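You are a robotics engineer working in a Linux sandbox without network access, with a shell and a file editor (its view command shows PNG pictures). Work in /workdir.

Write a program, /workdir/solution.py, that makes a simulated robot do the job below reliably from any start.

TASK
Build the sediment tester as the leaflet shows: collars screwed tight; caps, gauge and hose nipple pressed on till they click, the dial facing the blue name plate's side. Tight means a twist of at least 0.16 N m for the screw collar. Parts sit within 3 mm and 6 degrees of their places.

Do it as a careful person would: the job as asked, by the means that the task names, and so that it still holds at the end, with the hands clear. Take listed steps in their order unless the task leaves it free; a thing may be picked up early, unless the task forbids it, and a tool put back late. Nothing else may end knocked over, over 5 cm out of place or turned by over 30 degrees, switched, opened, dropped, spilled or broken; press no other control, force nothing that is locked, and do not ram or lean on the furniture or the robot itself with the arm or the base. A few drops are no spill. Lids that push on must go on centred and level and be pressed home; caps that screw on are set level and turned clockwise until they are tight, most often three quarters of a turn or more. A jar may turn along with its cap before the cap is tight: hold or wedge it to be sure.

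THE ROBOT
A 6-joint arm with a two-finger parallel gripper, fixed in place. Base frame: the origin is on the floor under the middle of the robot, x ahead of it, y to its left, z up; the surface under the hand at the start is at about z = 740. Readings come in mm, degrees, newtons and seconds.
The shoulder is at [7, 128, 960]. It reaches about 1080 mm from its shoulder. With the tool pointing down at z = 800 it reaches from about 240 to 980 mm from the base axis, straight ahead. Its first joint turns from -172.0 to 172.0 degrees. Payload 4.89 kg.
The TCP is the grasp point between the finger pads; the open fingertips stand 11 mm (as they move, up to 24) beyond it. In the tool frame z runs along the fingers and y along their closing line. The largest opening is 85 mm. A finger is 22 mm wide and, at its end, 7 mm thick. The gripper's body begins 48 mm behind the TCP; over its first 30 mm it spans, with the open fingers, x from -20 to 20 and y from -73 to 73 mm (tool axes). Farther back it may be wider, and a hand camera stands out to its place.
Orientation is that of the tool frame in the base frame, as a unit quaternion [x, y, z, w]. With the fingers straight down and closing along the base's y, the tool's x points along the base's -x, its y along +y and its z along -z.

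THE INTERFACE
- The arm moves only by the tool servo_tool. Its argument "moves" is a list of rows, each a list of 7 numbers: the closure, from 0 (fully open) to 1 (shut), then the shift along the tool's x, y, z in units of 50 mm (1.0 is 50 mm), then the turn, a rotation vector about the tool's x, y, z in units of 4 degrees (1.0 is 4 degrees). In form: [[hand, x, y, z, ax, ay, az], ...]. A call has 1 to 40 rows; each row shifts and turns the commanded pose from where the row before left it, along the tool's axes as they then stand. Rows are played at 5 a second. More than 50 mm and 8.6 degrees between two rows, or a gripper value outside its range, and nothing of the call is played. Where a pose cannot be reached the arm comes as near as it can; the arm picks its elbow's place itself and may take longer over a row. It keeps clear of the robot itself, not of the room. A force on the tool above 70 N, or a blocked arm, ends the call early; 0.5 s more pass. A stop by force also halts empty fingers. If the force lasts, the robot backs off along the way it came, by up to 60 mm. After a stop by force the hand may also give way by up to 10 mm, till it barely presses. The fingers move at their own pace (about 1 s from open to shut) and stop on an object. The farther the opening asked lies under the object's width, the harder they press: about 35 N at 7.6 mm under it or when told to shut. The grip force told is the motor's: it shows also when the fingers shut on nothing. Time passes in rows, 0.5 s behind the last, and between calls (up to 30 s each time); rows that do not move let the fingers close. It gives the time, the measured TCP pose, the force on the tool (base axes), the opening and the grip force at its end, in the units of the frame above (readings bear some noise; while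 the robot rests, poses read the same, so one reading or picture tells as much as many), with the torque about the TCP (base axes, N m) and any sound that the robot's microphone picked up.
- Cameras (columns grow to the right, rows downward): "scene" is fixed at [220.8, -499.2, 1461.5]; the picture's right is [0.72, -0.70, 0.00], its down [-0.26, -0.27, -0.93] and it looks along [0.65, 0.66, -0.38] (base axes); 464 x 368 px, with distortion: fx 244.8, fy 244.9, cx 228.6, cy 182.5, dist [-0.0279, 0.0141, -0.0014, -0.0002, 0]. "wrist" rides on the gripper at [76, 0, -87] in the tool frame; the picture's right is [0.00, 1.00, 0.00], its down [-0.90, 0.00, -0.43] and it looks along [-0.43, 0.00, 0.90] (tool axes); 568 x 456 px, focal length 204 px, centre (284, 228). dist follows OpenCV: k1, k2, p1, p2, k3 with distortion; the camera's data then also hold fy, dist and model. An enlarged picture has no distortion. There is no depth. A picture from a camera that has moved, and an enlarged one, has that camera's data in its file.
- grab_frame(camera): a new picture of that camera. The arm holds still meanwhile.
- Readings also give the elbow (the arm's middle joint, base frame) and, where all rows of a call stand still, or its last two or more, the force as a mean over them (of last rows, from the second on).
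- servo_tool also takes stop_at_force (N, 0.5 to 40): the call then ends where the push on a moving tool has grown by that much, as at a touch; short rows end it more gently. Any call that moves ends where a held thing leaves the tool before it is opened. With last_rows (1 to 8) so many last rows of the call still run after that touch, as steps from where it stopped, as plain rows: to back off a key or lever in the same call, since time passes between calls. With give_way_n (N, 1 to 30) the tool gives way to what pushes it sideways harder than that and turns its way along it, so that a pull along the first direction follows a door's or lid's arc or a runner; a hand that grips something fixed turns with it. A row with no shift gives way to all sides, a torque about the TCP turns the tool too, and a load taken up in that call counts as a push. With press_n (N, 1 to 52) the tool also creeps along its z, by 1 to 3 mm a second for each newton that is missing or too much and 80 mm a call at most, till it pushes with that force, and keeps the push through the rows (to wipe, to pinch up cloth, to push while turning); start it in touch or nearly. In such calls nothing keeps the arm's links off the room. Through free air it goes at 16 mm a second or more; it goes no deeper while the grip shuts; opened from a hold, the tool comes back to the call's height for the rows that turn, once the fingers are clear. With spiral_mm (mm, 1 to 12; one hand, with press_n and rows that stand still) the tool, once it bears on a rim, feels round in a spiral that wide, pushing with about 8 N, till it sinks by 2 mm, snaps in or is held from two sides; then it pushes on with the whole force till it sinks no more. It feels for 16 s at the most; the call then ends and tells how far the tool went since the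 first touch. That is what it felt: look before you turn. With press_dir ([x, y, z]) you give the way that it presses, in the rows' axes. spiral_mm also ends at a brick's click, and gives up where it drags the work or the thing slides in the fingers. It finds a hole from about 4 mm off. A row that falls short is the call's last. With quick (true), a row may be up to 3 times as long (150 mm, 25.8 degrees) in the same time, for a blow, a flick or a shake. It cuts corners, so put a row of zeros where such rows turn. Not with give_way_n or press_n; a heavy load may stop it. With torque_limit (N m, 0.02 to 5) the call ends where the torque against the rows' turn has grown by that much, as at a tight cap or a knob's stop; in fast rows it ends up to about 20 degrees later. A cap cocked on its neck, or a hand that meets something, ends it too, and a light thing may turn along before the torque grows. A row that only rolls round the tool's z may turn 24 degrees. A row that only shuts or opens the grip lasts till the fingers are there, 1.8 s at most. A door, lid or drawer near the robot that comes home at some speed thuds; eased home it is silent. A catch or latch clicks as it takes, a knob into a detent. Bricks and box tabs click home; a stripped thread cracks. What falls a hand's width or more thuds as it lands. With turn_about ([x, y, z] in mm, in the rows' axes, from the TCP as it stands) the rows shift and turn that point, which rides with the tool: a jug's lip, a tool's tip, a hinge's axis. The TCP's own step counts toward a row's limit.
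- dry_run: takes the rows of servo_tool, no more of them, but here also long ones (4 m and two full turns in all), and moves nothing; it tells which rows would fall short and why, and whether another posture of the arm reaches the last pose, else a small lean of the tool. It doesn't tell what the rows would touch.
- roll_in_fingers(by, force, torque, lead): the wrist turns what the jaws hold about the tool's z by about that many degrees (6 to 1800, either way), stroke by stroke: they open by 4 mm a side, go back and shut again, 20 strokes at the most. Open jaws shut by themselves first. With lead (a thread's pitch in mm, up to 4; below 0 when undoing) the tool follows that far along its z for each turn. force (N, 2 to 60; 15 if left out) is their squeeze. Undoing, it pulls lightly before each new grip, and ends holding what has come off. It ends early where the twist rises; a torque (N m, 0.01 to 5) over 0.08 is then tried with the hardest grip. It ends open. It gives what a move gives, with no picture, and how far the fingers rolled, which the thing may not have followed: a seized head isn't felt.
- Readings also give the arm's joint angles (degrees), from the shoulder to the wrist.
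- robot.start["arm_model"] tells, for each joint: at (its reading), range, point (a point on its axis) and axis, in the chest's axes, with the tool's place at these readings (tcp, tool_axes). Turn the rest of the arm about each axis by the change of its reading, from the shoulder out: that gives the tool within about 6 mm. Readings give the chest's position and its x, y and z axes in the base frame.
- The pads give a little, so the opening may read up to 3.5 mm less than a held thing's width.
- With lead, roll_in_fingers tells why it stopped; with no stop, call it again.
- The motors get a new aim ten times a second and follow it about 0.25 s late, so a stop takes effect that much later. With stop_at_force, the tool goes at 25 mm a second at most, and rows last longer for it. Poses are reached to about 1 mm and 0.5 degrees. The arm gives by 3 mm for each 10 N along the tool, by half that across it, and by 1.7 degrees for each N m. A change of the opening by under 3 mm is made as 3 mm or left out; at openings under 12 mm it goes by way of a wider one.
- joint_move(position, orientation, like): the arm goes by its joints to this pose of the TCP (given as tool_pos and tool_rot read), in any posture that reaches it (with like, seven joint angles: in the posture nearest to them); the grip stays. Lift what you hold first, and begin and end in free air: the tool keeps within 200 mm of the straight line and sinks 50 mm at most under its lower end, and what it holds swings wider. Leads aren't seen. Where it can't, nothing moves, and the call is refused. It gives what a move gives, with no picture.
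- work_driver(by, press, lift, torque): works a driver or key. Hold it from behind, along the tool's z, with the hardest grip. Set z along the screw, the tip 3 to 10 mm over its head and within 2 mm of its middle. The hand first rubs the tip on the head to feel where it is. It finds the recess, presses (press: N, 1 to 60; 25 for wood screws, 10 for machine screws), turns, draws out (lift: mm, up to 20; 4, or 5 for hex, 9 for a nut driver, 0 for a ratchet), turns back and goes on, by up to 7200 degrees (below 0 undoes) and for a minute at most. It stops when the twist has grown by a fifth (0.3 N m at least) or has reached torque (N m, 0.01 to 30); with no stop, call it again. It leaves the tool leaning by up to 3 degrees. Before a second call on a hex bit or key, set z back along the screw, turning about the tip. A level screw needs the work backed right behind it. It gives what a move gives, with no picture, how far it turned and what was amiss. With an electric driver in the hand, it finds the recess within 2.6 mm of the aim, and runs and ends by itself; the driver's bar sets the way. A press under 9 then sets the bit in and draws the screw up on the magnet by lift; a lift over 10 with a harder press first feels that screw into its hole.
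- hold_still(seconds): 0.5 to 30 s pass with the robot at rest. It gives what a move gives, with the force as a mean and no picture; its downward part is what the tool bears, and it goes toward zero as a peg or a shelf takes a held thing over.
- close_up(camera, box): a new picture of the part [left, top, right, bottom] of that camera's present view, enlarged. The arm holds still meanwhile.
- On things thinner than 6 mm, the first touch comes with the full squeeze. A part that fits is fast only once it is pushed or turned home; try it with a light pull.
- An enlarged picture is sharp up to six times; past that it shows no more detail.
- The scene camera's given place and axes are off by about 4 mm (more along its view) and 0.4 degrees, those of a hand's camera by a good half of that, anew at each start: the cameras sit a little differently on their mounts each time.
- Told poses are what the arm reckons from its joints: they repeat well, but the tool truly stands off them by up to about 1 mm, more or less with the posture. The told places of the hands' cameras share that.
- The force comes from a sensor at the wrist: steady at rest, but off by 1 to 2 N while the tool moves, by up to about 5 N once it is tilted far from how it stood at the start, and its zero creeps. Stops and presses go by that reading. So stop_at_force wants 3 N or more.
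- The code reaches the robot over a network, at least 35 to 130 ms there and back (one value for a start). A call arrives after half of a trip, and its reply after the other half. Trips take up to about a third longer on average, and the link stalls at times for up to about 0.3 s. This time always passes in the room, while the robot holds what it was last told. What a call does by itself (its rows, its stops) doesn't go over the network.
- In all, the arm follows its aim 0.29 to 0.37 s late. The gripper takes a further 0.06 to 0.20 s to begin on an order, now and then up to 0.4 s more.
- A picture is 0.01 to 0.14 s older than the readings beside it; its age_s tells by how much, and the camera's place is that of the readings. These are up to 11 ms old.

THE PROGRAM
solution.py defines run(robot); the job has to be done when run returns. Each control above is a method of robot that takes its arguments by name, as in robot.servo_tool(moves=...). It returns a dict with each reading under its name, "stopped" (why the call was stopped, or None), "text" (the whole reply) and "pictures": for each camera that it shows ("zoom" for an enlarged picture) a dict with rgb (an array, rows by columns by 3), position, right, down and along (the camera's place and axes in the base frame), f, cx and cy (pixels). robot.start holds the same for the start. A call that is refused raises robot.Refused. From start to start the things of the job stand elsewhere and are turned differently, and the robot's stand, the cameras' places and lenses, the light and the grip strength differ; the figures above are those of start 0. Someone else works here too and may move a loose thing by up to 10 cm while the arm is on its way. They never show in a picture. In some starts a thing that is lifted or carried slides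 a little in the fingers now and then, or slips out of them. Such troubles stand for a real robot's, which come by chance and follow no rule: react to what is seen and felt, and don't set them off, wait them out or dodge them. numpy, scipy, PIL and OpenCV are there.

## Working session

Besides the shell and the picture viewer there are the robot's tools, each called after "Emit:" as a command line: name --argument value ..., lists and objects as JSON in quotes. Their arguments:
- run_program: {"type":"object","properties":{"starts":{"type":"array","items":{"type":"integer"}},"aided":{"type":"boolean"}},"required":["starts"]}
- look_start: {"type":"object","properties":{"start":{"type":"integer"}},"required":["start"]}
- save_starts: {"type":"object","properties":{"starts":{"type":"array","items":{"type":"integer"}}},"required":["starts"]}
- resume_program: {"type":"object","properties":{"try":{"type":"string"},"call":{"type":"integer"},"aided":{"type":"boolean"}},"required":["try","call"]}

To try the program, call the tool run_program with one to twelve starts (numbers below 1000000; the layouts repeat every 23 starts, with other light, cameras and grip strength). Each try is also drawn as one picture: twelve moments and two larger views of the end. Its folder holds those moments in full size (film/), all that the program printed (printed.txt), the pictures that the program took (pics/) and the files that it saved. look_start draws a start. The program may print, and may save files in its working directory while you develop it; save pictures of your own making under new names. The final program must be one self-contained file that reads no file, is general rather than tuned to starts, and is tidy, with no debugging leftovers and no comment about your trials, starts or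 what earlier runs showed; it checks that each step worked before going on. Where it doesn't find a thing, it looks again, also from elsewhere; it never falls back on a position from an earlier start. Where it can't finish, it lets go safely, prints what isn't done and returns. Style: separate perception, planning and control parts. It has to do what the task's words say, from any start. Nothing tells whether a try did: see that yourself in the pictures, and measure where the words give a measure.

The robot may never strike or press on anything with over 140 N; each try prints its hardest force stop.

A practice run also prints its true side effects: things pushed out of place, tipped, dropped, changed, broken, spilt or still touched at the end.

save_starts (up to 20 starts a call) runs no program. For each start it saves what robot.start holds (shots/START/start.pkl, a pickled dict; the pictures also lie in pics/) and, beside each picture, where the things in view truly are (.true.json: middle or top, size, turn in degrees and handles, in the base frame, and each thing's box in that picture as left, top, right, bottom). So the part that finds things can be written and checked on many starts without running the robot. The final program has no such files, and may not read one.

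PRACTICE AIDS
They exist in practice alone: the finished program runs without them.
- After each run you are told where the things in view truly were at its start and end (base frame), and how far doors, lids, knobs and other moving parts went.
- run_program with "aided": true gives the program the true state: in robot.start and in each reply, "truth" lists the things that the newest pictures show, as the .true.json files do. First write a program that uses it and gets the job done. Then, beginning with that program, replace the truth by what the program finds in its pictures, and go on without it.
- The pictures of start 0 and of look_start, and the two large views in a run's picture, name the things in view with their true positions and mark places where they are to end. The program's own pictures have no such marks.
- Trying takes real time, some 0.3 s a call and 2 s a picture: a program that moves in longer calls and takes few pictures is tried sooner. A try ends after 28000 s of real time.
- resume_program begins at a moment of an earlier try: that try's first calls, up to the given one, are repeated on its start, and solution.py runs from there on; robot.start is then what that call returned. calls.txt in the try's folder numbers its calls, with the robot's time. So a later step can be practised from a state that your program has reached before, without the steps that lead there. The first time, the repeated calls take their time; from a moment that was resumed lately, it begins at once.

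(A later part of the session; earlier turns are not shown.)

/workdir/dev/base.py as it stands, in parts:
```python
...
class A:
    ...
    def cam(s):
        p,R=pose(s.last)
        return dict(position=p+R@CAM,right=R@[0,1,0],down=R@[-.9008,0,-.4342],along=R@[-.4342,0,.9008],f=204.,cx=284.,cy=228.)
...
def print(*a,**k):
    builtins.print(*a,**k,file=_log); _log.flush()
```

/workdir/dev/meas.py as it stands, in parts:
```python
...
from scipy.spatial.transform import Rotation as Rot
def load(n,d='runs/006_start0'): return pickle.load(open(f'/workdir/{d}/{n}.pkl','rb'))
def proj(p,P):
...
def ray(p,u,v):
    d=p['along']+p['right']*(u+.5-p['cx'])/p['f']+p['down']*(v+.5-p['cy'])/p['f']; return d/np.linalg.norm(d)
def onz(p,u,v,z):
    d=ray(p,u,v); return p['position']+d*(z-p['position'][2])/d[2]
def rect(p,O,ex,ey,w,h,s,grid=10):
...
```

View /tmp/m.png

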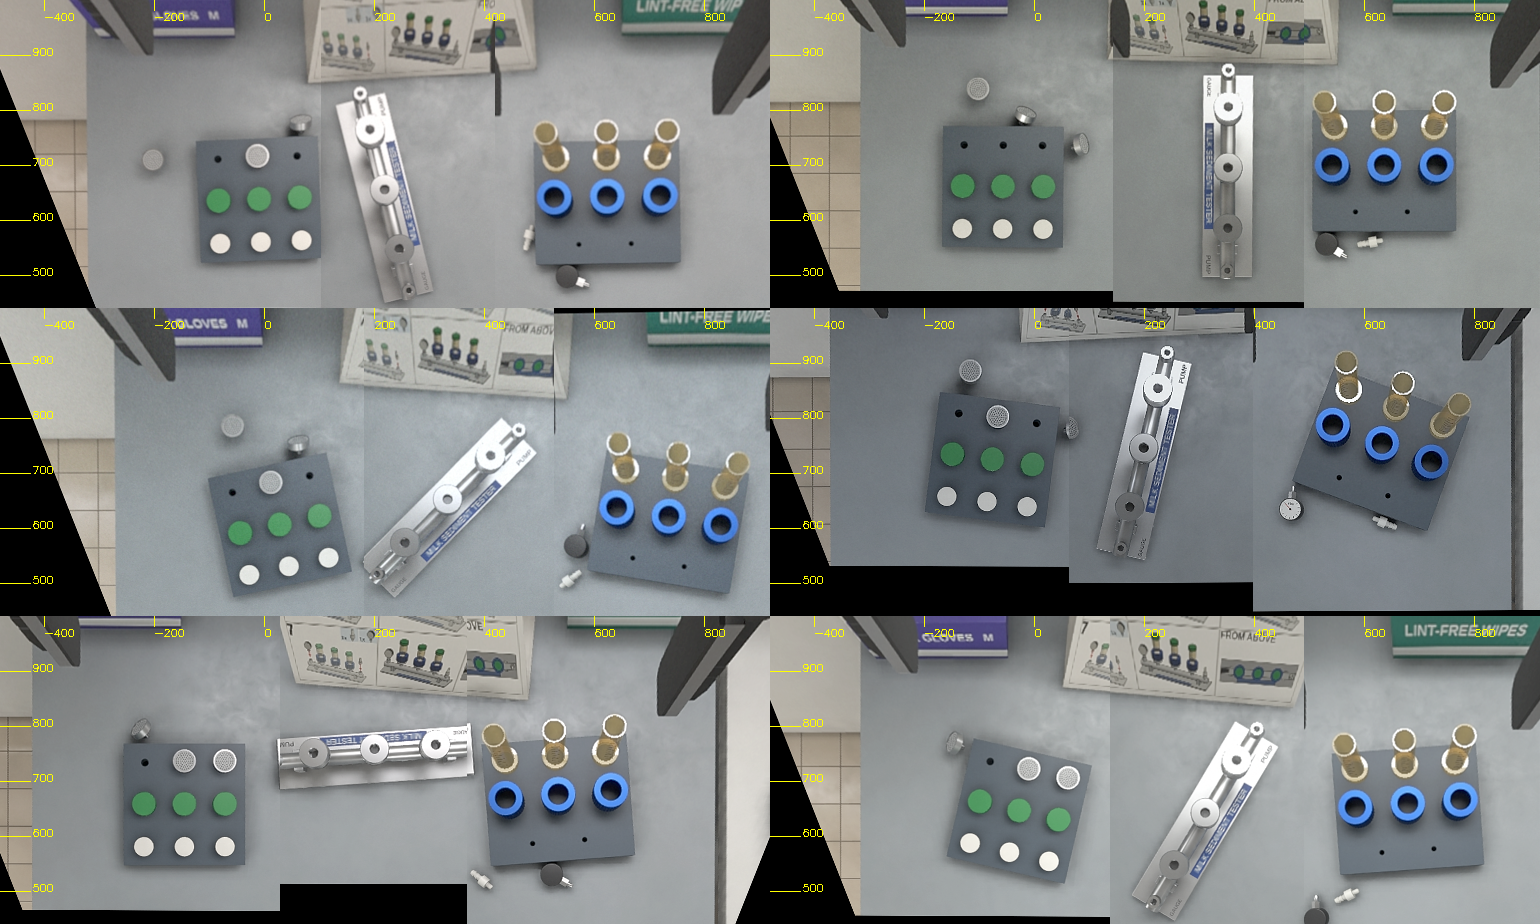

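```bash
cd /workdir; cat >> dev/meas.py <<'EOF'
import json
def lp(f):
    p={k:(np.array(v) if isinstance(v,list) else v) for k,v in json.load(open(f[:-4]+'.json')).items()}; p['rgb']=cv2.imread(f)[:,:,::-1].copy(); return p
X,Y,Z=np.eye(3)
U=np.array([1,-1,0])/2**.5; V=np.array([1,1,0])/2**.5
def fix(p,dt):
    p=dict(p); R=p['tool'][1]; p['position']=p['position']+R@dt; return p
np.set_printoptions(precision=2,suppress=True)
EOF
cat > /tmp/a.py <<'EOF'
import sys,json,glob; sys.path.insert(0,'/workdir/dev')
from meas import *
p=lp('runs/004_start0/pics/001_zoom.png'); s=1/1.4
bl=onz(p,46*s,459*s,742); br=onz(p,608*s,448*s,742); print(bl,br,np.linalg.norm(br-bl),bl@V,br@V)
e=(br-bl)/np.linalg.norm(br-bl)
for (u,v),b in (((55,63),bl),((601,56),br)):
    d=ray(p,u*s,v*s); t=((b-p['position'])@e)/(d@e); P=p['position']+t*d; print(P,(P-b)@np.cross(Z,e),P[2]-740)
# camera offset from truth
dt=np.array([1.5,-.8,3.1])
e=np.array([np.cos(np.radians(59)),np.sin(np.radians(59)),0]); m=np.cross(Z,e); M=np.array([603,293,0.])
L=lambda n:fix(load(n),dt)
def side(n,c,w,h,s):
    p=L(n); d=np.array(c)-p['position']; d[2]=0; d/=np.linalg.norm(d); return rect(p,c,np.cross(d,Z),Z,w,h,s,5)
a=np.vstack([rect(L('man_top'),M+820*Z,e,m,400,60,3.75,10),rect(L('man_top'),M+748*Z,e,m,400,110,3.75,10)])
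g=np.array([.42,-.907,0]); n=np.array([.878,.479,0])
b=np.hstack([rect(L('g_top'),[741,-42,749]+g*12,g,np.cross(Z,g),75,50,10,5),rect(L('n_top'),[739,54,749],n,np.cross(Z,n),75,50,10,5)])
cv2.imwrite('/tmp/m.png',np.vstack([a,b]))
EOF
python3 /tmp/a.py
```

```text
[655.24 547.49 742.  ] [970.11 261.67 742.  ] 425.2457855184394 850.4533232208777 870.9973971315635
[ 753.55  655.79 1006.68] 146.26974862867525 266.6810562045173
[1073.69  375.78 1004.11] 154.10830774612396 264.1076316603303
```

View /tmp/m.png

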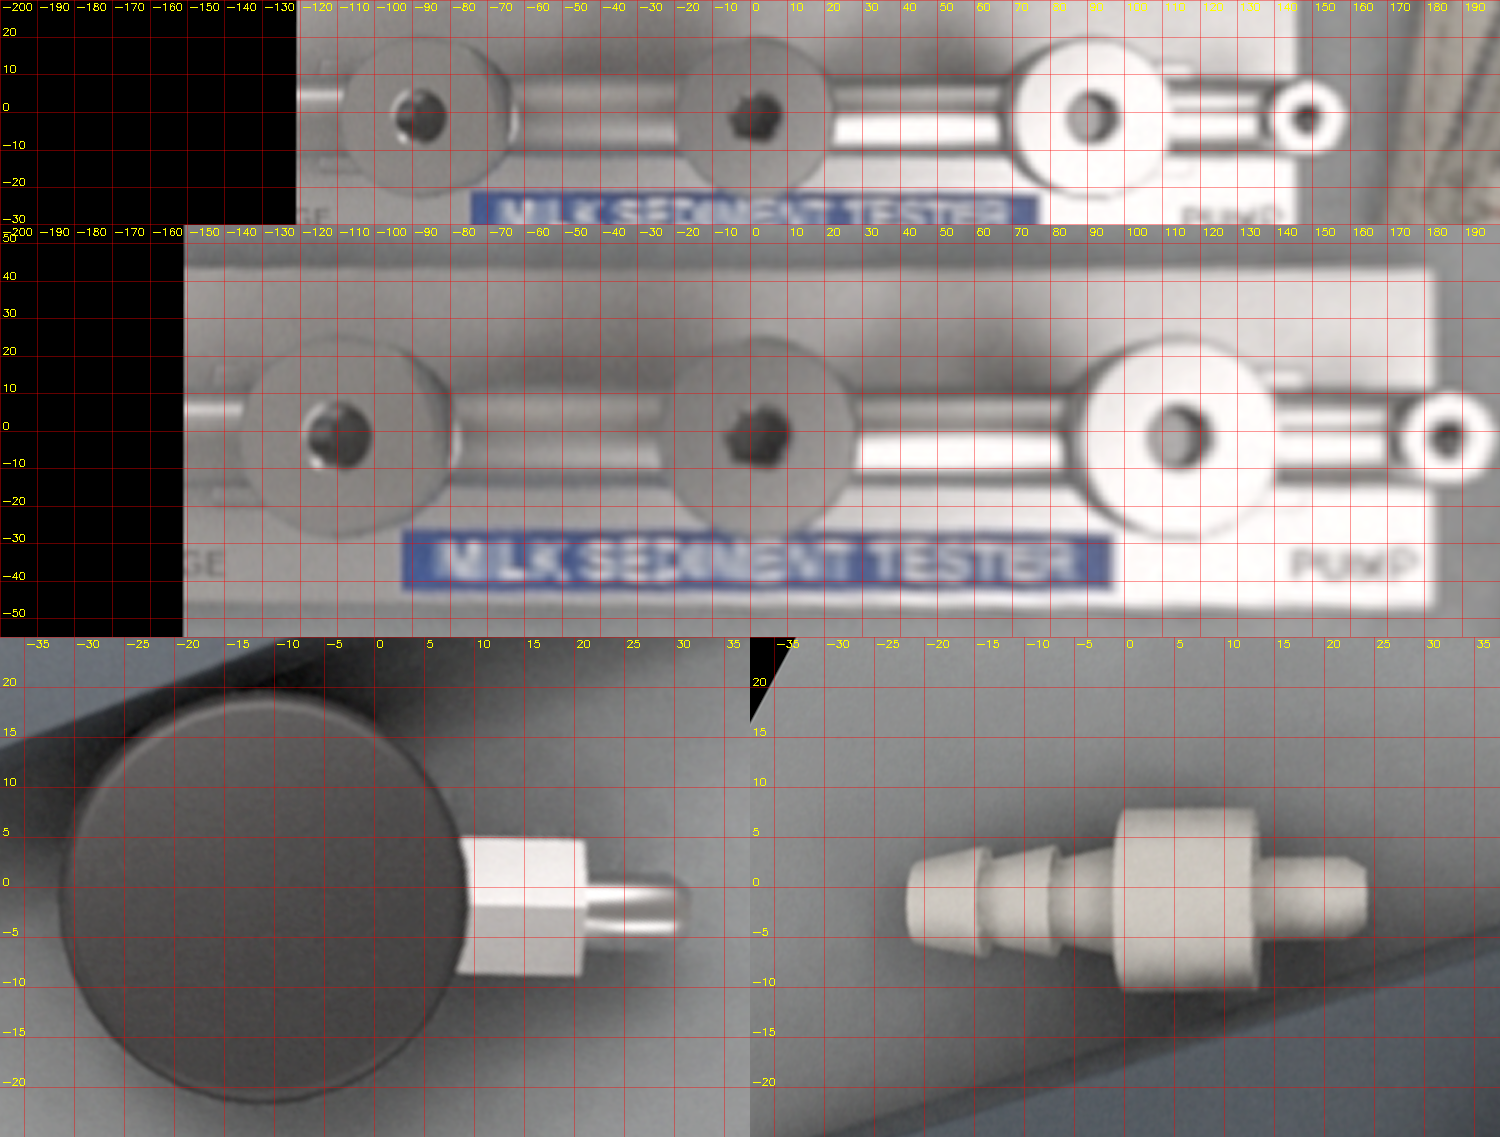

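```bash
cd /workdir
mkdir -p src; cat > src/00_geometry.py <<'EOF'
"""Assembles the milk sediment tester as its leaflet shows.

Sections: geometry, part models, perception, planning, control, the job.
Lengths are in mm, angles in degrees, poses are 4 x 4 matrices in the base frame.
"""
import itertools

import cv2
import numpy as np
from scipy.spatial.transform import Rotation

# =============================================================================
# Geometry
# =============================================================================

X, Y, Z = np.eye(3)


def unit(v):
    v = np.asarray(v, float)
    return v / np.maximum(np.linalg.norm(v, axis=-1, keepdims=True), 1e-12)


def norm(v):
    return float(np.linalg.norm(v))


def frame(position=(0, 0, 0), rotation=None):
    pose = np.eye(4)
    pose[:3, 3] = position
    if rotation is not None:
        pose[:3, :3] = rotation
    return pose


def turn(axis, degrees):
    """The pose that turns about an axis through the origin."""
    return frame(rotation=Rotation.from_rotvec(unit(axis) * np.radians(degrees)).as_matrix())


def inverse(pose):
    return frame(-pose[:3, :3].T @ pose[:3, 3], pose[:3, :3].T)


def carry(pose, points):
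    return np.asarray(points, float) @ pose[:3, :3].T + pose[:3, 3]


def shifted(pose, shift):
    return frame(pose[:3, 3] + shift, pose[:3, :3])


def placed(pose, position):
    return frame(position, pose[:3, :3])


def heading(degrees):
    return np.array([np.cos(np.radians(degrees)), np.sin(np.radians(degrees)), 0.0])


def bearing(v):
    return float(np.degrees(np.arctan2(v[1], v[0])))


def wrap(degrees):
    return (degrees + 180.0) % 360.0 - 180.0


def angle_between(a, b):
    return float(np.degrees(np.arccos(np.clip(unit(a) @ unit(b), -1, 1))))


def flat(v):
    return np.array([v[0], v[1], 0.0])


def rotation_between(a, b):
    """Rotation vector (degrees, in a's axes) that takes pose a's axes to pose b's."""
    return Rotation.from_matrix(a[:3, :3].T @ b[:3, :3]).as_rotvec(degrees=True)


def blend(a, b, share):
    step = Rotation.from_rotvec(rotation_between(a, b) * share, degrees=True).as_matrix()
    return frame(a[:3, 3] + share * (b[:3, 3] - a[:3, 3]), a[:3, :3] @ step)


def with_axis(position, z_axis, x_hint=X):
    """The pose with the given z axis whose x axis lies nearest to the hint."""
    z = unit(z_axis)
    if norm(np.cross(z, x_hint)) < 1e-3:
        x_hint = Y if abs(z[1]) < 0.9 else Z
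    y = unit(np.cross(z, x_hint))
    return frame(position, np.column_stack([np.cross(y, z), y, z]))


def tool_down(position, yaw, lean=0.0):
    """Fingers down and the camera facing along yaw; lean swings the fingertips that way."""
    return frame(position) @ turn(Z, yaw) @ turn(Y, 180 - lean)
EOF
cat > src/10_models.py <<'EOF'


# =============================================================================
# Part models
# =============================================================================

class Solid:
    """A body of revolution about z, given by its closed (radius, height) profile.

    rings are the profile corners that show as edges, walls the profile sides that show as outlines.
    """

    def __init__(self, profile, rings=(), walls=(), pose=None, opaque=True):
        self.profile = np.array(profile, float)
        self.rings, self.walls, self.opaque = rings, walls, opaque
        self.pose = np.eye(4) if pose is None else pose
        self.low = self.profile[:, 1].min()
        grid = np.round((self.profile - [0, self.low]) * 10).astype(np.int32) + [5, 5]
        section = np.zeros((grid[:, 1].max() + 6, grid[:, 0].max() + 6), np.uint8)
        cv2.fillPoly(section, [grid], 1)
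        section[:, :6] = section[:, 6:7]
        self.section = cv2.erode(section, np.ones((5, 5), np.uint8), borderType=cv2.BORDER_REPLICATE) > 0

    def contains(self, points):
        local = carry(inverse(self.pose), points)
        col = (np.hypot(local[..., 0], local[..., 1]) * 10 + 5.5).astype(int)
        row = np.floor((local[..., 2] - self.low) * 10 + 5.5).astype(int)
        rows, cols = self.section.shape
        return self.section[np.clip(row, 0, rows - 1), np.minimum(col, cols - 1)]

    def edges(self, eye, spacing):
        """Points and tangents of the edges that may show from the eye."""
        eye = carry(inverse(self.pose), eye)
        points, tangents = [np.zeros((0, 3))], [np.zeros((0, 3))]
        for r, z in self.profile[list(self.rings)]:
            a = np.linspace(0, 2 * np.pi, max(12, int(2 * np.pi * r / spacing)), endpoint=False)
            points.append(np.column_stack([r * np.cos(a), r * np.sin(a), np.full_like(a, z)]))
            tangents.append(np.column_stack([-np.sin(a), np.cos(a), 0 * a]))
        for i in self.walls:
            (r0, z0), (r1, z1) = self.profile[i], self.profile[i + 1]
            cosine = (r0 + (eye[2] - z0) * (r1 - r0) / (z1 - z0)) / max(np.hypot(*eye[:2]), 1e-6)
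            if abs(cosine) >= 1:
                continue
            count = max(2, int(abs(z1 - z0) / spacing))
            share = ((np.arange(count) + 0.5) / count)[:, None]
            for sign in (-1, 1):
                out = heading(bearing(eye) + sign * np.degrees(np.arccos(cosine)))
                a, b = r0 * out + z0 * Z, r1 * out + z1 * Z
                points.append(a + share * (b - a))
                tangents.append(np.tile(unit(b - a), (count, 1)))
        return carry(self.pose, np.vstack(points)), np.vstack(tangents) @ self.pose[:3, :3].T

    def surface(self, spacing):
        """Points spread over the body's skin."""
        points = []
        for a, b in zip(self.profile[:-1], self.profile[1:]):
            for r, z in np.linspace(a, b, int(norm(b - a) / spacing) + 2)[:-1]:
                t = np.linspace(0, 2 * np.pi, 4 * int(np.pi * r / spacing / 2) + 4, endpoint=False)
                points.append(np.column_stack([r * np.cos(t), r * np.sin(t), np.full_like(t, z)]))
        return carry(self.pose, np.vstack(points))


class Model:
    """A rigid thing: solids, further straight edges, and rings of dark dots as (radius, height)."""

    def __init__(self, solids, lines=(), dots=()):
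        self.solids, self.dots = list(solids), np.array(dots, float).reshape(-1, 2)
        self.lines = [np.array(line, float) for line in lines]
        self.skin = np.vstack([s.surface(3.0) for s in self.solids] + self.lines)

    def contains(self, points):
        inside = np.zeros(points.shape[:-1], bool)
        for solid in self.solids:
            if solid.opaque:
                inside |= solid.contains(points)
        return inside

    def edges(self, eye, spacing):
        found = [s.edges(eye, spacing) for s in self.solids]
        for a, b in self.lines:
            count = max(2, int(norm(b - a) / spacing / 1.5))
            share = ((np.arange(count) + 0.5) / count)[:, None]
            found.append((a + share * (b - a), np.tile(unit(b - a), (count, 1))))
        return np.vstack([f[0] for f in found]), np.vstack([f[1] for f in found])


def rectangle(x0, x1, y0, y1, z):
    corners = [(x0, y0, z), (x1, y0, z), (x1, y1, z), (x0, y1, z)]
    return [(corners[i], corners[(i + 1) % 4]) for i in range(4)]


def rod(radius, z0, z1, pose=None):
    """A plain cylinder that only hides things and takes up room."""
    return Solid([(0, z0), (radius, z0), (radius, z1), (0, z1)], pose=pose)


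# Each part has z along its axis, pointing up once it is fitted. Its origin is the middle
# of the face that it is fitted by, or of the shoulder above its stem.
SUPPORT = Model([Solid([(0, -14), (4.5, -14), (6, -12.5), (6, 0), (19, 0), (19, 10), (17, 10), (17, 8.5), (0, 8.5)],
                       rings=(4, 5, 6), walls=(2, 4))],
                dots=[(0, 8.5), (3.5, 8.5), (7, 8.5), (10.5, 8.5), (14, 8.5)])
PAD = Model([Solid([(0, 0), (16, 0), (16, 2), (0, 2)], rings=(1, 2))])
FUNNEL = Model([Solid([(19.6, 0), (22, 0), (22, 8), (16.5, 8), (16.5, 75), (14.5, 75), (14.5, 4), (19.6, 4)],
                      rings=(1, 2, 4, 5), walls=(1, 3))])
COLLAR = Model([Solid([(22.6, 0), (27.6, 0), (27.6, 26.4), (27, 27.4), (17.3, 27.4), (17.3, 24.4), (22.6, 24.4)],
                      rings=(1, 3, 4), walls=(1,))])
CAP = Model([Solid([(17, 0), (20, 0), (20, 11), (19, 12), (0, 12), (0, 10), (17, 10)], rings=(1, 2, 3), walls=(1,))])
NIPPLE = Model([Solid([(0, -11), (3, -11), (4, -9), (4, 0), (9, 0), (9, 14), (4, 14), (5.5, 21), (4, 21), (5.5, 28),
                       (4, 28), (5.5, 35), (0, 35)], rings=(1, 4, 5), walls=(2, 4))])
# The gauge's dial looks along its -y.
GAUGE = Model([Solid([(0, -9), (20, -9), (20, 9), (0, 9)], rings=(1, 2), walls=(1,), pose=frame((0, 0, 32)) @ turn(X, 90)),
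               Solid([(0, -11), (3, -11), (4, -9), (4, 0), (7, 0), (7, 13), (0, 13)], rings=(1,), walls=(2,))],
              lines=[((x, y, 0), (x, y, 12)) for x, y in ((7, 4), (7, -4), (-7, 4), (-7, -4))])

# The manifold has its origin on the bench, x toward the pump port and the name plate on the -y side.
STATION_X, STATION_TOP = (-90.0, 0.0, 90.0), 80.0
PORT_X, PORT_TOP = {"gauge": -158.0, "nipple": 158.0}, 60.0
PLATE_TOP = 8.0
BOSS = Solid([(0, -30), (9, -30), (9, -22), (22, -18), (22, -1), (21, 0), (7.7, 0), (6.5, -1.2), (6.5, -15), (0, -15)],
             rings=(4, 6, 7))
PORT = Solid([(0, -15), (9, -15), (9, 0), (5.3, 0), (4.3, -1), (4.3, -12), (0, -12)], rings=(2, 3, 4))
EOF
cat > src/20_fit.py <<'EOF'


# =============================================================================
# Perception
# =============================================================================

class View:
    """One picture with its camera's pose (x right, y down, z along the view)."""

    def __init__(self, rgb, pose, f, cx, cy, tool=None, opening=85.0):
        self.rgb, self.pose, self.f = rgb, pose, f
        self.centre = np.array([cx, cy]) - 0.5
        self.tool, self.opening = tool, opening
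        self.eye = pose[:3, 3]
        self.size = np.array(rgb.shape[1::-1])
        self.smooth = cv2.GaussianBlur(rgb.astype(np.float32), (0, 0), 0.9)
        self._slopes = {}

    def project(self, points):
        local = carry(inverse(self.pose), points)
        return self.f * local[..., :2] / np.maximum(local[..., 2:], 1.0) + self.centre

    def rays(self, pixels):
        xy = (np.asarray(pixels, float) - self.centre) / self.f
        return np.concatenate([xy, np.ones_like(xy[..., :1])], -1) @ self.pose[:3, :3].T

    def at_height(self, pixels, z):
        rays = self.rays(pixels)
        return self.eye + rays * (z - self.eye[2]) / np.minimum(rays[..., 2:], -1e-3)

    def scale(self, point):
        """Pixels to the millimetre at a point."""
        return self.f / max((point - self.eye) @ self.pose[:3, 2], 1.0)

    def shows(self, pixels, border=2):
        return ((pixels >= border) & (pixels <= self.size - 1 - border)).all(-1)

    def sample(self, pixels, image=None):
        pixels = np.asarray(pixels, np.float32)
        grid = pixels if pixels.ndim == 3 else pixels[None]
        values = cv2.remap(self.smooth if image is None else image, grid[..., 0], grid[..., 1], cv2.INTER_LINEAR,
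                           borderMode=cv2.BORDER_REPLICATE)
        return values if pixels.ndim == 3 else values[0]

    def slopes(self, blur):
        """Brightness slopes of the three colours along x and y, on a square-root scale."""
        if blur not in self._slopes:
            tone = cv2.GaussianBlur(np.sqrt(self.rgb.astype(np.float32) + 10) * 22, (0, 0), blur)
            self._slopes[blur] = [cv2.Sobel(tone, cv2.CV_32F, dx, 1 - dx, scale=blur / 8) for dx in (1, 0)]
        return self._slopes[blur]

    def edge_strength(self, pixels, normals, blur):
        """How much of an edge runs across the normals at the pixels (a grid of rows by columns)."""
        gx, gy = (self.sample(pixels, g) for g in self.slopes(blur))
        nx, ny = normals[:, None, 0:1], normals[:, None, 1:2]
        across = np.sqrt(((gx * nx + gy * ny) ** 2).mean(-1))
        along = np.sqrt(((gy * nx - gx * ny) ** 2).mean(-1))
        return np.maximum(across - along, 0)

    def behind_hand(self, points):
        """Which points the gripper hides."""
        if self.tool is None:
            return np.zeros(points.shape[:-1], bool)
        to_tool = inverse(self.tool)
        eye, local = carry(to_tool, self.eye), carry(to_tool, points)
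        hidden = np.zeros(local.shape[:-1], bool)
        for low, high in hand_boxes(self.opening):
            with np.errstate(divide="ignore", invalid="ignore"):
                t0, t1 = (low - eye) / (local - eye), (high - eye) / (local - eye)
            enter, leave = np.minimum(t0, t1).max(-1), np.maximum(t0, t1).min(-1)
            hidden |= (enter < leave) & (enter < 1) & (leave > 0)
        return hidden


def fingertip(opening):
    """How far the fingertips stand beyond the TCP."""
    return float(np.interp(opening, (0, 18.3, 32.4, 42.3, 56.4, 64.5, 85.2), (24.4, 24.5, 23.6, 22.4, 20.0, 18.1, 11.1)))


def hand_boxes(opening):
    """The gripper as boxes (low corner, high corner) in the tool frame."""
    tip, half = fingertip(opening), opening / 2
    finger = [((-11, half, tip - 38), (11, half + 7.5, tip)),
              ((-12, half + 6, tip - 22), (12, half + 12, tip - 9)),
              ((-14, half + 6, tip - 50), (14, half + 19, tip - 22)),
              ((-20, half + 2, tip - 58), (20, half + 22, tip - 39)),
              ((-20, min(half, 0.5 * half + 6), -55), (20, 0.45 * half + 54, tip - 54))]
    boxes = [((-20, -0.3 * half - 60, -85), (20, 0.3 * half + 60, -47.6))]
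    for (x0, y0, z0), (x1, y1, z1) in finger:
        boxes += [((x0, y0, z0), (x1, y1, z1)), ((x0, -y1, z0), (x1, -y0, z1))]
    return np.array(boxes, float)


class Fit:
    """A model's pose in pictures; support is the share of its edges that the pictures bear out."""

    def __init__(self, pose, support, dots=0):
        self.pose, self.support, self.dots = pose, support, dots


RAY_STEPS = np.concatenate([np.arange(0.7, 12, 0.7), np.arange(12, 90, 1.8)])


def visible_edges(view, model, pose, blockers=()):
    """Model-frame points of the edges that the view shows, with their normals in the picture."""
    eye = carry(inverse(pose), view.eye)
    spacing = float(np.clip(7 / view.scale(pose[:3, 3]), 0.6, 4))
    points, tangents = model.edges(eye, spacing)
    world = carry(pose, points)
    keep = view.shows(view.project(world), 4) & ~view.behind_hand(world)
    points, tangents = points[keep], tangents[keep]
    sight = points[:, None] + RAY_STEPS[:, None] * unit(eye - points)[:, None]
    hidden = model.contains(sight).any(1)
    for other, other_pose in blockers:
        hidden |= other.contains(carry(inverse(other_pose) @ pose, sight)).any(1)
    points, tangents = points[~hidden], tangents[~hidden]
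    along = unit(view.project(carry(pose, points + 0.1 * tangents)) - view.project(carry(pose, points)))
    return points, along[:, ::-1] * [-1, 1]


def match_edges(view, pixels, normals, reach):
    """Offset along each normal to the likeliest edge within reach, and that edge's strength."""
    offsets = np.linspace(-reach - 1, reach + 1, int(4 * min(reach + 1, 12)) + 1)
    blur = 1.0 if reach < 8 else 1.8
    strength = view.edge_strength(pixels[:, None] + offsets[:, None] * normals[:, None], normals, blur)
    before, middle, after = strength[:, :-2], strength[:, 1:-1], strength[:, 2:]
    merit = np.where((middle >= before) & (middle > after), middle ** 0.5 * np.exp(-(offsets[1:-1] / reach) ** 2), 0)
    best = merit.argmax(1)
    before, middle, after = (a[np.arange(len(best)), best] for a in (before, middle, after))
    fraction = np.clip(0.5 * (after - before) / np.maximum(2 * middle - before - after, 1e-6), -0.5, 0.5)
    return offsets[1:-1][best] + fraction * (offsets[1] - offsets[0]), np.where(merit.max(1) > 0, middle, 0)


def find_dots(view, scale):
    """Centres of the dark specks that have the size of a screen's holes."""
    grey = view.smooth.mean(2)
    size = 2 * int(1.4 * scale) + 3
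    around = cv2.morphologyEx(grey, cv2.MORPH_CLOSE, cv2.getStructuringElement(cv2.MORPH_ELLIPSE, (size, size)))
    depth = (around - grey) / (around + 10)
    _, _, stats, centres = cv2.connectedComponentsWithStats((depth > (0.3 if scale > 2.5 else 0.15)).astype(np.uint8))
    area, extent = stats[1:, 4] / scale ** 2, stats[1:, 2:4].max(1) / scale
    return centres[1:][(area > 0.35) & (area < 5.5) & (extent < 3.4)]


def match_dots(view, model, pose, dots):
    """Each dot with the nearest point of the model's rings: points, picture normals and offsets."""
    to_model = inverse(pose)
    eye, rays = carry(to_model, view.eye), view.rays(dots) @ to_model[:3, :3].T
    height = model.dots[0, 1]
    if eye[2] < height + 10 or not len(dots):
        return np.zeros((0, 3)), np.zeros((0, 2)), np.zeros(0)
    spots = (eye + rays * (height - eye[2]) / rays[:, 2:]) * [1, 1, 0]
    gaps = np.abs(np.linalg.norm(spots, axis=1)[:, None] - model.dots[:, 0])
    keep = gaps.min(1) < 1.6
    outward = unit(spots[keep])
    points = outward * model.dots[gaps.argmin(1)[keep], :1] + height * Z
    pixels = view.project(carry(pose, points))
    normals = unit(view.project(carry(pose, points + 0.1 * np.cross(Z, outward))) - pixels)[:, ::-1] * [-1, 1]
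    return points, normals, ((dots[keep] - pixels) * normals).sum(1)


def slide_to_edges(view, model, pose, reach, blockers=(), normal=None):
    """The pose, slid across the view (or in the plane with this normal) to where its edges fit best, and its merit."""
    points, normals = visible_edges(view, model, pose, blockers)
    if len(points) < 10:
        return pose, 0.0
    pick = slice(None, None, max(1, len(points) // 130))
    world, normals = carry(pose, points[pick]), normals[pick]
    plane = with_axis((0, 0, 0), pose[:3, 3] - view.eye if normal is None else normal)
    pixel = 1 / view.scale(pose[:3, 3])
    step = max(reach / 14, pixel)
    steps = np.arange(-int(reach / step), int(reach / step) + 1) * step
    shifts = np.array([a * plane[:3, 0] + b * plane[:3, 1] for a in steps for b in steps])
    blur = 1.0 if step < 1.8 * pixel else 1.8 if step < 3.5 * pixel else 3.0
    pixels = view.project(world[:, None] + shifts)
    strength = view.edge_strength(pixels, normals, blur) * view.shows(pixels)
    merit = (strength / (strength + 4)).mean(0)
    return shifted(pose, shifts[merit.argmax()]), float(merit.max())


def fit_model(views, model, pose, spread, axes=None, blockers=(), reach=1.2, anchor=None, pivot=(0, 0, 0)):
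    """Pulls the model's edges onto those of the pictures.

    spread tells how far the model may shift (mm) and turn (degrees, about the pivot) from the anchor
    pose along and about the given axes; reach is how far (mm) edges are looked for at first.
    """
    axes = np.eye(3) if axes is None else axes[:3, :3]
    anchor = pose if anchor is None else anchor
    stiffness = 1 / np.concatenate([spread[:3], np.radians(spread[3:])]) ** 2
    dots = [find_dots(v, v.scale(pose[:3, 3])) if len(model.dots) else None for v in views]
    borne, total, dot_count = 0, 0, 0
    for share in (1, 0.7, 0.45, 0.25, 0, 0):
        centre = carry(pose, pivot)
        rows, gaps, weights, widths = [], [], [], []
        borne, total, dot_count = 0, 0, 0
        for view, specks in zip(views, dots):
            span = max(2.0, share * reach * view.scale(centre))
            points, normals = visible_edges(view, model, pose, blockers)
            if len(points) < 5:
                continue
            gap, strength = match_edges(view, view.project(carry(pose, points)), normals, span)
            weight = np.clip((strength - 0.5) / 4, 0, 1)
            borne, total = borne + int(((strength > 0.9) & (np.abs(gap) < 1.5)).sum()), total + len(gap)
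            if specks is not None:
                more, more_normals, more_gap = match_dots(view, model, pose, specks)
                points, normals = np.vstack([points, more]), np.vstack([normals, more_normals])
                gap, weight = np.concatenate([gap, more_gap]), np.concatenate([weight, np.full(len(more), 4.0)])
                dot_count += int((np.abs(more_gap) < max(1.0, 0.3 * view.scale(centre))).sum())
            world = carry(pose, points)
            pixels = view.project(world)
            pull = np.stack([((view.project(world + 0.01 * a) - pixels) * normals).sum(1) * 100 for a in np.eye(3)], 1)
            rows.append(np.hstack([pull @ axes, np.cross(world - centre, pull) @ axes]))
            gaps.append(gap)
            weights.append(weight)
            widths.append(np.full(len(gap), max(0.6, span / 3)))
        if not rows:
            break
        rows, gaps, weights, widths = np.vstack(rows), *map(np.concatenate, (gaps, weights, widths))
        drift = np.concatenate([(centre - carry(anchor, pivot)) @ axes,
                                Rotation.from_matrix(pose[:3, :3] @ anchor[:3, :3].T).as_rotvec() @ axes])
        step = np.zeros(6)
        for _ in range(6):
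            w = weights / (1 + ((gaps - rows @ step) / widths) ** 2) / (8 * widths ** 2)
            step = np.linalg.solve(rows.T @ (w[:, None] * rows) + np.diag(stiffness), rows.T @ (w * gaps) - stiffness * drift)
        swing = frame(rotation=Rotation.from_rotvec(axes @ step[3:]).as_matrix())
        pose = frame(centre + axes @ step[:3]) @ swing @ frame(-centre) @ pose
    return Fit(pose, borne / max(total, 30), dot_count)
EOF
cat > build.sh <<'EOF'
#!/bin/bash
cd /workdir; cat src/*.py "$@" > solution.py; python3 -m py_compile solution.py
EOF
chmod +x build.sh
cat > dev/off.py <<'EOF'
import sys,glob,pickle,json
G={}
exec(compile(''.join(open(f).read() for f in sorted(glob.glob('/workdir/src/*.py'))),'solution','exec'),G)
globals().update(G)
np.set_printoptions(precision=2,suppress=True,linewidth=150)
def oldview(n,d='runs/006_start0',dt=(1.5,-.8,3.1)):
    p=pickle.load(open(f'/workdir/{d}/{n}.pkl','rb')); t,R=p['tool']
    return View(p['rgb'],frame(p['position']+R@np.array(dt),np.column_stack([p['right'],p['down'],p['along']])),p['f'],p['cx'],p['cy'],frame(t,R),p['w'])
def draw(v,items,crop=None,sc=1,text=''):
    im=(255*(v.rgb[:,:,::-1]/255.)**.7).astype(np.uint8).copy()
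    if sc!=1: im=cv2.resize(im,None,fx=sc,fy=sc,interpolation=cv2.INTER_CUBIC if sc>1 else cv2.INTER_AREA)
    for m,T in items:
        P,_=visible_edges(v,m,T)
        for u in (v.project(carry(T,P))+.5)*sc-.5:
            cv2.circle(im,tuple(np.round(u*8).astype(int)),6,(0,0,255),-1,cv2.LINE_AA,3)
    if text: cv2.putText(im,text,(3,13),0,.45,(0,255,255))
    return im
def sheet(ims,cols,f='/tmp/m.png'):
    h=max(i.shape[0] for i in ims); w=max(i.shape[1] for i in ims)
    M=np.zeros(((len(ims)+cols-1)//cols*h,cols*w,3),np.uint8)
    for k,i in enumerate(ims): M[k//cols*h:k//cols*h+i.shape[0],k%cols*w:k%cols*w+i.shape[1]]=i
    cv2.imwrite(f,M)
EOF
cat > /tmp/a.py <<'EOF'
import sys; sys.path.insert(0,'/workdir/dev')
from off import *
import time
out=[]
def t(n,m,T,sp=(5,5,3,.1,.1,.1),reach=4):
    v=oldview(n); t0=time.time(); T1,q=slide_to_edges(v,m,T,reach,normal=Z); f=fit_model([v],m,T1,sp,reach=1.5)
    print(n,f.pose[:3,3],f.pose[:3,2],round(q,2),round(f.support,2),f.dots,round(time.time()-t0,2)); out.append(draw(v,[(m,f.pose)],sc=.7)); return v,f
v,f=t('sup_top',SUPPORT,frame((361,628,754)))
d=find_dots(v,v.scale(f.pose[:3,3])); print(np.sort(np.linalg.norm((v.at_height(d,f.pose[2,3]+8.5)-f.pose[:3,3])[:,:2],axis=1))[::4])
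t('sup_side',SUPPORT,frame((361,628,754)))
t('fun_side',FUNNEL,frame((869,109,760)))
t('col_side',COLLAR,frame((819,57,760)))
t('pad_side',CAP,frame((391,499,760)))
g=np.array([.42,-.907,0]); n=np.array([.878,.479,0])
GP=with_axis(np.array([741,-42,749])+g*33,-g,np.cross(Z,g)); NP=with_axis(np.array([739,54,749])+13*n,-n)
t('g_top',GAUGE,GP,(5,5,3,1,1,10)); t('g_side',GAUGE,GP,(5,5,3,1,1,10)); t('n_top',NIPPLE,NP,(5,5,3,1,1,10)); t('n_side',NIPPLE,NP,(5,5,3,1,1,10))
M=frame((603,293,740))@turn(Z,59)
t('st_top',Model([BOSS]),M@frame((0,0,80))); t('gp_top',Model([PORT]),M@frame((-158,0,60)));t('gp_side',Model([PORT]),M@frame((-158,0,60)))
sheet(out,4)
EOF
python3 /tmp/a.py
```

```text
sup_top [361.6  629.14 749.74] [ 0. -0.  1.] 0.4 0.34 61 0.08
[ 0.02  3.51  6.97  6.98  7.   10.46 10.48 10.49 10.5  10.51 13.98 13.99 13.99 14.   14.01 14.03]
sup_side [361.44 630.02 755.42] [ 0. -0.  1.] 0.38 0.68 52 0.06
fun_side [871.69 107.07 759.92] [-0.  0.  1.] 0.55 0.78 0 0.04
col_side [818.13  56.69 761.53] [-0.  0.  1.] 0.75 0.82 0 0.04
pad_side [391.26 499.   761.11] [-0. -0.  1.] 0.58 0.9 0 0.03
g_top [752.94 -72.81 744.93] [-0.41  0.91 -0.  ] 0.54 0.89 0 0.02
g_side [756.66 -70.12 747.41] [-0.39  0.92 -0.  ] 0.65 0.89 0 0.03
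n_top [751.27  59.18 747.44] [-0.87 -0.49  0.  ] 0.6 0.69 0 0.02
n_side [753.05  57.28 748.15] [-0.87 -0.49  0.  ] 0.6 0.7 0 0.02
st_top [604.36 292.79 819.  ] [0. 0. 1.] 0.51 0.74 0 0.05
gp_top [522.32 157.96 805.44] [ 0. -0.  1.] 0.33 0.8 0 0.02
gp_side [524.18 151.26 801.58] [-0. -0.  1.] 0.53 0.94 0 0.02
```

View /tmp/m.png

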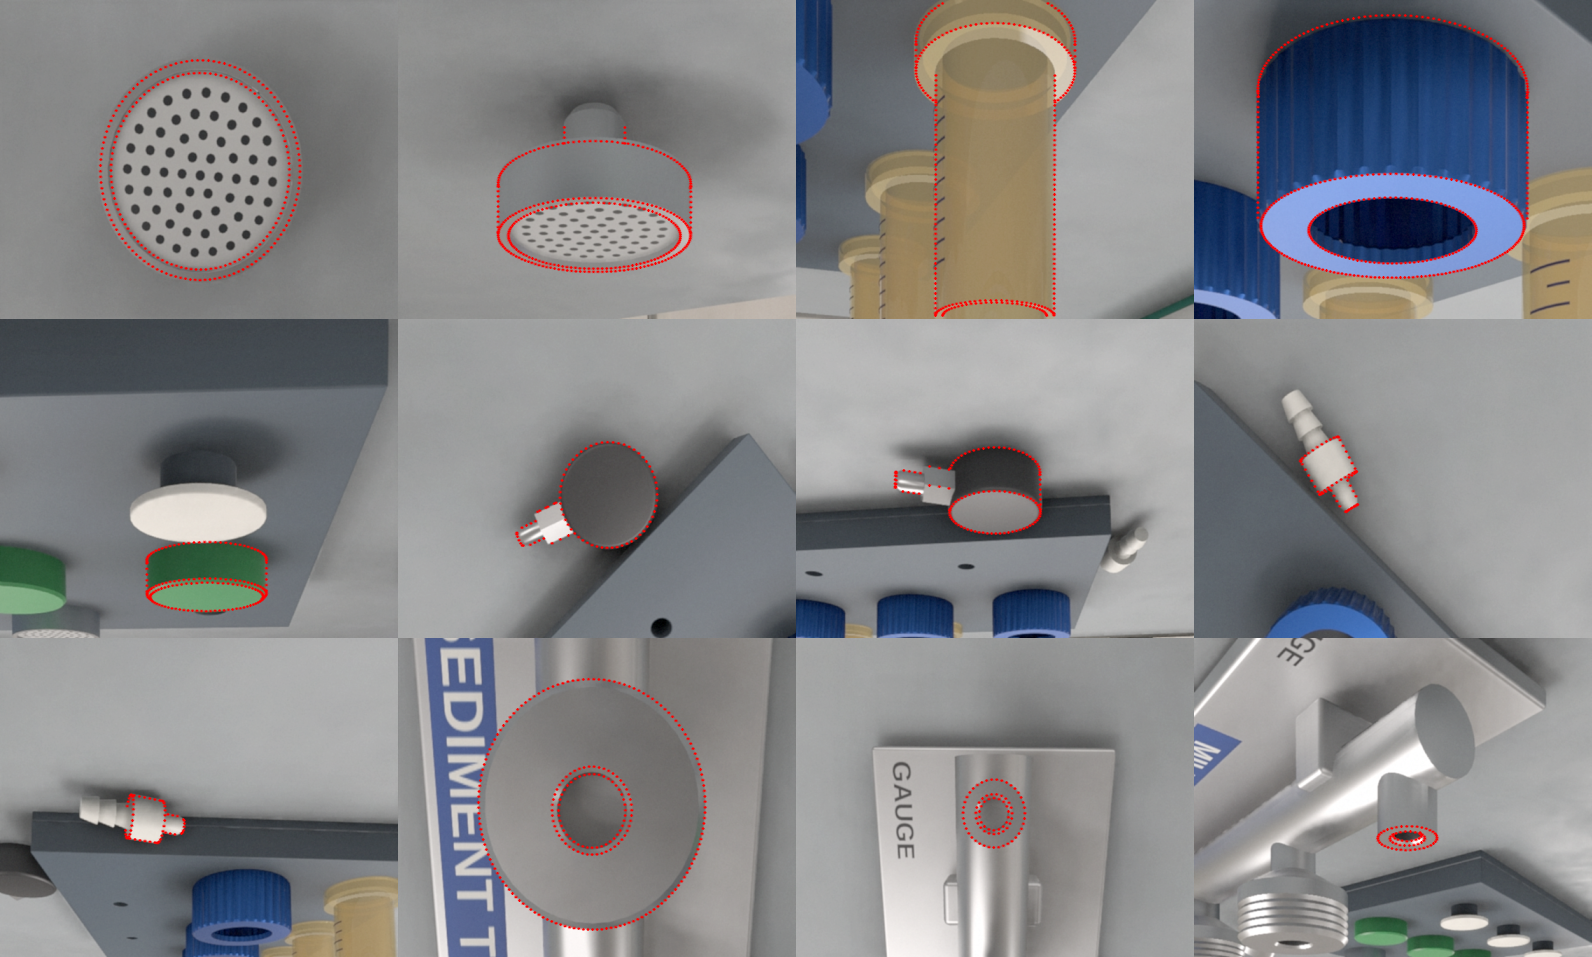

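```bash
cd /workdir; sed -i 's/dots=\[(0, 8.5), (3.5, 8.5), (7, 8.5), (10.5, 8.5), (14, 8.5)\]/dots=[(3.4 * ring, 8.5) for ring in range(5)]/' src/10_models.py
sed -i 's/^from scipy.spatial.transform import Rotation/from scipy.optimize import least_squares\nfrom scipy.spatial.transform import Rotation/' src/00_geometry.py
cat > src/50_arm.py <<'EOF'


# =============================================================================
# Control
# =============================================================================

class Trouble(Exception):
    """A step did not work out."""


class Arm:
    """Moves the tool along paths given in the base frame and keeps the latest readings."""

    def __init__(self, robot):
        self.robot = robot
        self.closure = 0.0
        self.note(robot.start)
        self.aim = self.pose.copy()

    def note(self, reply):
        self.reply = reply
        self.pose = frame(reply["tool_pos"], Rotation.from_quat(reply["tool_rot"]).as_matrix())
        self.opening = float(reply["grip_width"])
        self.joints = np.array(reply["joint angles"], float)[[0, 1, 3, 4, 5, 6]]
        self.force = np.array(reply.get("mean force", reply["wrist_force"]), float)
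        return reply

    @property
    def position(self):
        return self.pose[:3, 3]

    @property
    def clicked(self):
        return "click" in self.reply["text"].lower()

    def rows_along(self, path, step, swing):
        """Rows that lead through the path's poses, each with the aim that it leaves."""
        rows, aim = [], self.aim
        for goal in path:
            start, spin = aim, rotation_between(aim, goal)
            count = max(1, int(np.ceil(max(norm(goal[:3, 3] - start[:3, 3]) / step, norm(spin) / swing) - 1e-6)))
            for i in range(1, count + 1):
                next_pose = blend(start, goal, i / count)
                shift = np.round(carry(inverse(aim), next_pose[:3, 3]), 1)
                spin = np.round(rotation_between(aim, next_pose), 1)
                aim = aim @ frame(shift, Rotation.from_rotvec(spin, degrees=True).as_matrix())
                rows.append(([self.closure, *map(float, shift / 50), *map(float, spin / 4)], aim))
        return rows

    def follow(self, path, step=40.0, swing=7.5, rest=1, **options):
        """Goes through the poses, step mm and swing degrees a row at most. Returns whether it got to the end."""
        rows = self.rows_along(path, step, swing)
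        rows += [([self.closure] + [0.0] * 6, rows[-1][1])] * rest
        for first in range(0, len(rows), 40):
            batch = rows[first:first + 40]
            reply = self.note(self.robot.servo_tool(moves=[row for row, _ in batch], **options))
            self.aim = batch[-1][1]
            if reply["stopped"] or "out of reach" in reply["text"] or "press_n" in options:
                self.aim = self.pose.copy()
                return False
        return True

    def grip(self, opening):
        self.closure = float(np.clip(1 - opening / 85.0, 0, 1))
        self.note(self.robot.servo_tool(moves=[[self.closure] + [0.0] * 6] * 2))

    def rest(self, seconds=0.5):
        self.note(self.robot.hold_still(seconds=seconds))

    def settle(self, goal, point, tolerance=0.2):
        """Sets the tool down on its goal again and again till the tool-frame point lies right sideways."""
        misses = []
        for attempt in range(14):
            miss = carry(self.pose, point) - carry(goal, point)
            if norm(miss[:2]) < tolerance * (1 + 0.08 * attempt) and abs(miss[2]) < 0.8:
                return
            misses.append(carry(self.pose, point) - carry(self.aim, point))
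            aim = shifted(goal, -np.sum(misses, 0) / (len(misses) + 0.5))
            if not self.follow([shifted(aim, 2 * heading(137 * attempt) + 2 * Z), aim], rest=0):
                return

    def touch(self, shift, force=4.0, step=1.2):
        """Moves slowly by the shift. Returns whether something stopped the tool on the way."""
        return not self.follow([shifted(self.aim, shift)], step=step, stop_at_force=force)

    def press(self, force, rows=8, **options):
        """Pushes straight down with a force."""
        down = [float(c) for c in -self.aim[2, :3]]
        self.follow([self.aim], rest=rows - 1, press_n=force, press_dir=down, **options)


class Camera:
    """The wrist camera, with the error of its told pose taken out."""

    def __init__(self, robot, arm):
        self.robot, self.arm = robot, arm
        picture = robot.start["pictures"]["wrist"]
        self.f, self.centre = picture["f"], np.array([picture["cx"], picture["cy"]])
        self.size = np.array(picture["rgb"].shape[1::-1], float)
        self.mount = inverse(arm.pose) @ self.told_pose(picture)
        self.sightings = 1
        self.error = np.eye(4)

    @staticmethod
    def told_pose(picture):
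        axes = np.column_stack([picture["right"], picture["down"], picture["along"]])
        return frame(picture["position"], Rotation.from_matrix(axes).as_matrix())

    def view(self, point=None, width=None):
        """A new picture: the whole view, or one enlarged to show so many mm around a point."""
        if point is None:
            picture = self.robot.grab_frame(camera="wrist")["pictures"]["wrist"]
        else:
            local = carry(inverse(self.arm.pose @ self.mount @ self.error), point)
            depth = max(local[2], 20.0)
            off_axis = np.hypot(1, norm(local[:2]) / depth)
            half = self.size / 2 / np.clip(self.size[1] * depth / (self.f * width * off_axis), 1, 6)
            middle = np.clip(self.centre + self.f * local[:2] / depth, half, self.size - half)
            box = [float(c) for c in (*(middle - half), *(middle + half))]
            picture = self.robot.close_up(camera="wrist", box=box)["pictures"]["zoom"]
        told = self.told_pose(picture)
        self.sightings += 1
        self.mount = blend(self.mount, inverse(self.arm.pose) @ told, 1 / self.sightings)
        return View(picture["rgb"], told @ self.error, picture["f"], picture["cx"], picture["cy"],
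                    self.arm.pose.copy(), self.arm.opening)

    def tool_for(self, point, distance, yaw, lean=0.0, slant=0.0):
        """The tool pose that has a point so far from the camera, slant degrees from the tool's z toward the fingers."""
        tool = tool_down((0, 0, 0), yaw, lean)
        sight = np.array([-np.sin(np.radians(slant)), 0, np.cos(np.radians(slant))])
        return placed(tool, point - carry(tool, self.mount[:3, 3] + distance * sight))
EOF
cat > dev/debug.py <<'EOF'


# ---- development hooks ----
import pickle, os, builtins, time
_log = open('log.txt', 'a')
np.set_printoptions(precision=2, suppress=True, linewidth=170)
def log(*a):
    builtins.print(*a, file=_log); _log.flush()
_KEYS = ('t','tool_pos','tool_rot','wrist_force','wrist_torque','grip_width','finger_force','joint angles','elbow',"joints allow a turn about the tool's z of",'chest position','chest axes','mean force')
_calls = [0]; _views = [0]
_note = Arm.note
def _n(self, r):
    _note(self, r)
    extra = [l[:150] for l in r['text'].split('\n') if l.split(':')[0] not in _KEYS]
    log('   #%d t%.0f' % (_calls[0], r['t']), self.position, 'F', np.round(self.force, 1), 'Tz', r['wrist_torque'][2], 'w', r['grip_width'], r['finger_force'], *extra)
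    return r
Arm.note = _n
_view = Camera.view
def _v(self, *a, **k):
    v = _view(self, *a, **k); _views[0] += 1; v.id = _views[0]
    os.makedirs('v', exist_ok=True)
    pickle.dump(dict(png=cv2.imencode('.png', v.rgb)[1], pose=v.pose, f=v.f, c=v.centre + .5, tool=v.tool, w=v.opening, error=self.error, call=_calls[0]), open('v/%03d.pkl' % v.id, 'wb'))
    log('   view', v.id)
    return v
Camera.view = _v
class Spy:
    def __init__(s, r): s._r = r
    def __getattr__(s, n):
        f = getattr(s._r, n)
        if n in ('start', 'Refused'): return f
        def g(**k):
            _calls[0] += 1
            return f(**k)
        return g
def scene_zoom(robot, P, k, name):
    s = robot._scene if hasattr(robot, '_scene') else None
def truth(robot, name):
    return [t for t in robot.start.get('truth', []) if t['name'] == name]
EOF
cat >> dev/off.py <<'EOF'
def rv(run,i,error=None):
    d=pickle.load(open((glob.glob('/workdir/runs/%s*'%run)[0])+'/v/%03d.pkl'%i,'rb'))
    pose=d['pose'] if error is None else d['pose']@inverse(d['error'])@error
    v=View(cv2.imdecode(d['png'],1),pose,d['f'],*d['c'],d['tool'],d['w']); v.error=d['error']; v.id=i; return v
EOF
cat > /tmp/e.py <<'EOF'
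def run(robot):
    robot=Spy(robot); arm=Arm(robot); cam=Camera(robot,arm)
    M=frame((603,293,740))@turn(Z,59)
    T=[('pad',np.array([391,400,772.]),45),('cap',np.array([391,499,772.]),45),('sup',np.array([489,505,770.]),45),('boss',carry(M,(0,0,80)),30),('gport',carry(M,(-158,0,60)),20),('nport',carry(M,(158,0,60)),45),
       ('col',np.array([819,57,787.]),0),('fun',np.array([869,109,800.]),0),('gauge',np.array([745,-52,749.]),0),('nip',np.array([742,54,749.]),0)]
    for n,P,y0 in T:
        log('TARGET',n)
        arm.follow([placed(arm.aim,[*arm.position[:2],960]),tool_down([*P[:2],960],y0)])
        d=150 if n!='fun' else 190
        vs=[(d+(30 if n in('gauge','nip') else 0),y0-80,0,0),(d+30,y0-80,0,37),(d+30,y0+80,0,37),(d+30,y0,25,30)]
        if n=='pad': vs+=[(d,y0+90,0,0),(d,y0,0,0),(300,y0,0,0),(300,y0,0,30),(d,y0,-25,25)]
        for dist,yaw,lean,sl in vs:
            g=cam.tool_for(P,dist,yaw,lean,sl)
            arm.follow([shifted(arm.aim,40*Z),shifted(g,40*Z),g],rest=2); cam.view(P,{'fun':100,'col':70}.get(n,60))
    arm.follow([tool_down([600,0,900],0)])
    for k in range(8):
        g=tool_down([600+3.3*k,7.7*k,850],10*k); arm.follow([g]); c=_calls[0]; arm.settle(g,np.array([0,0,30.])); e=carry(arm.pose,[0,0,30])-carry(g,[0,0,30])
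        arm.touch(-8*Z); log('SETTLE',_calls[0]-c-1,e,carry(arm.pose,[0,0,30])-carry(g,[0,0,30]))
EOF
./build.sh dev/debug.py /tmp/e.py
```

```text
(no output)
```

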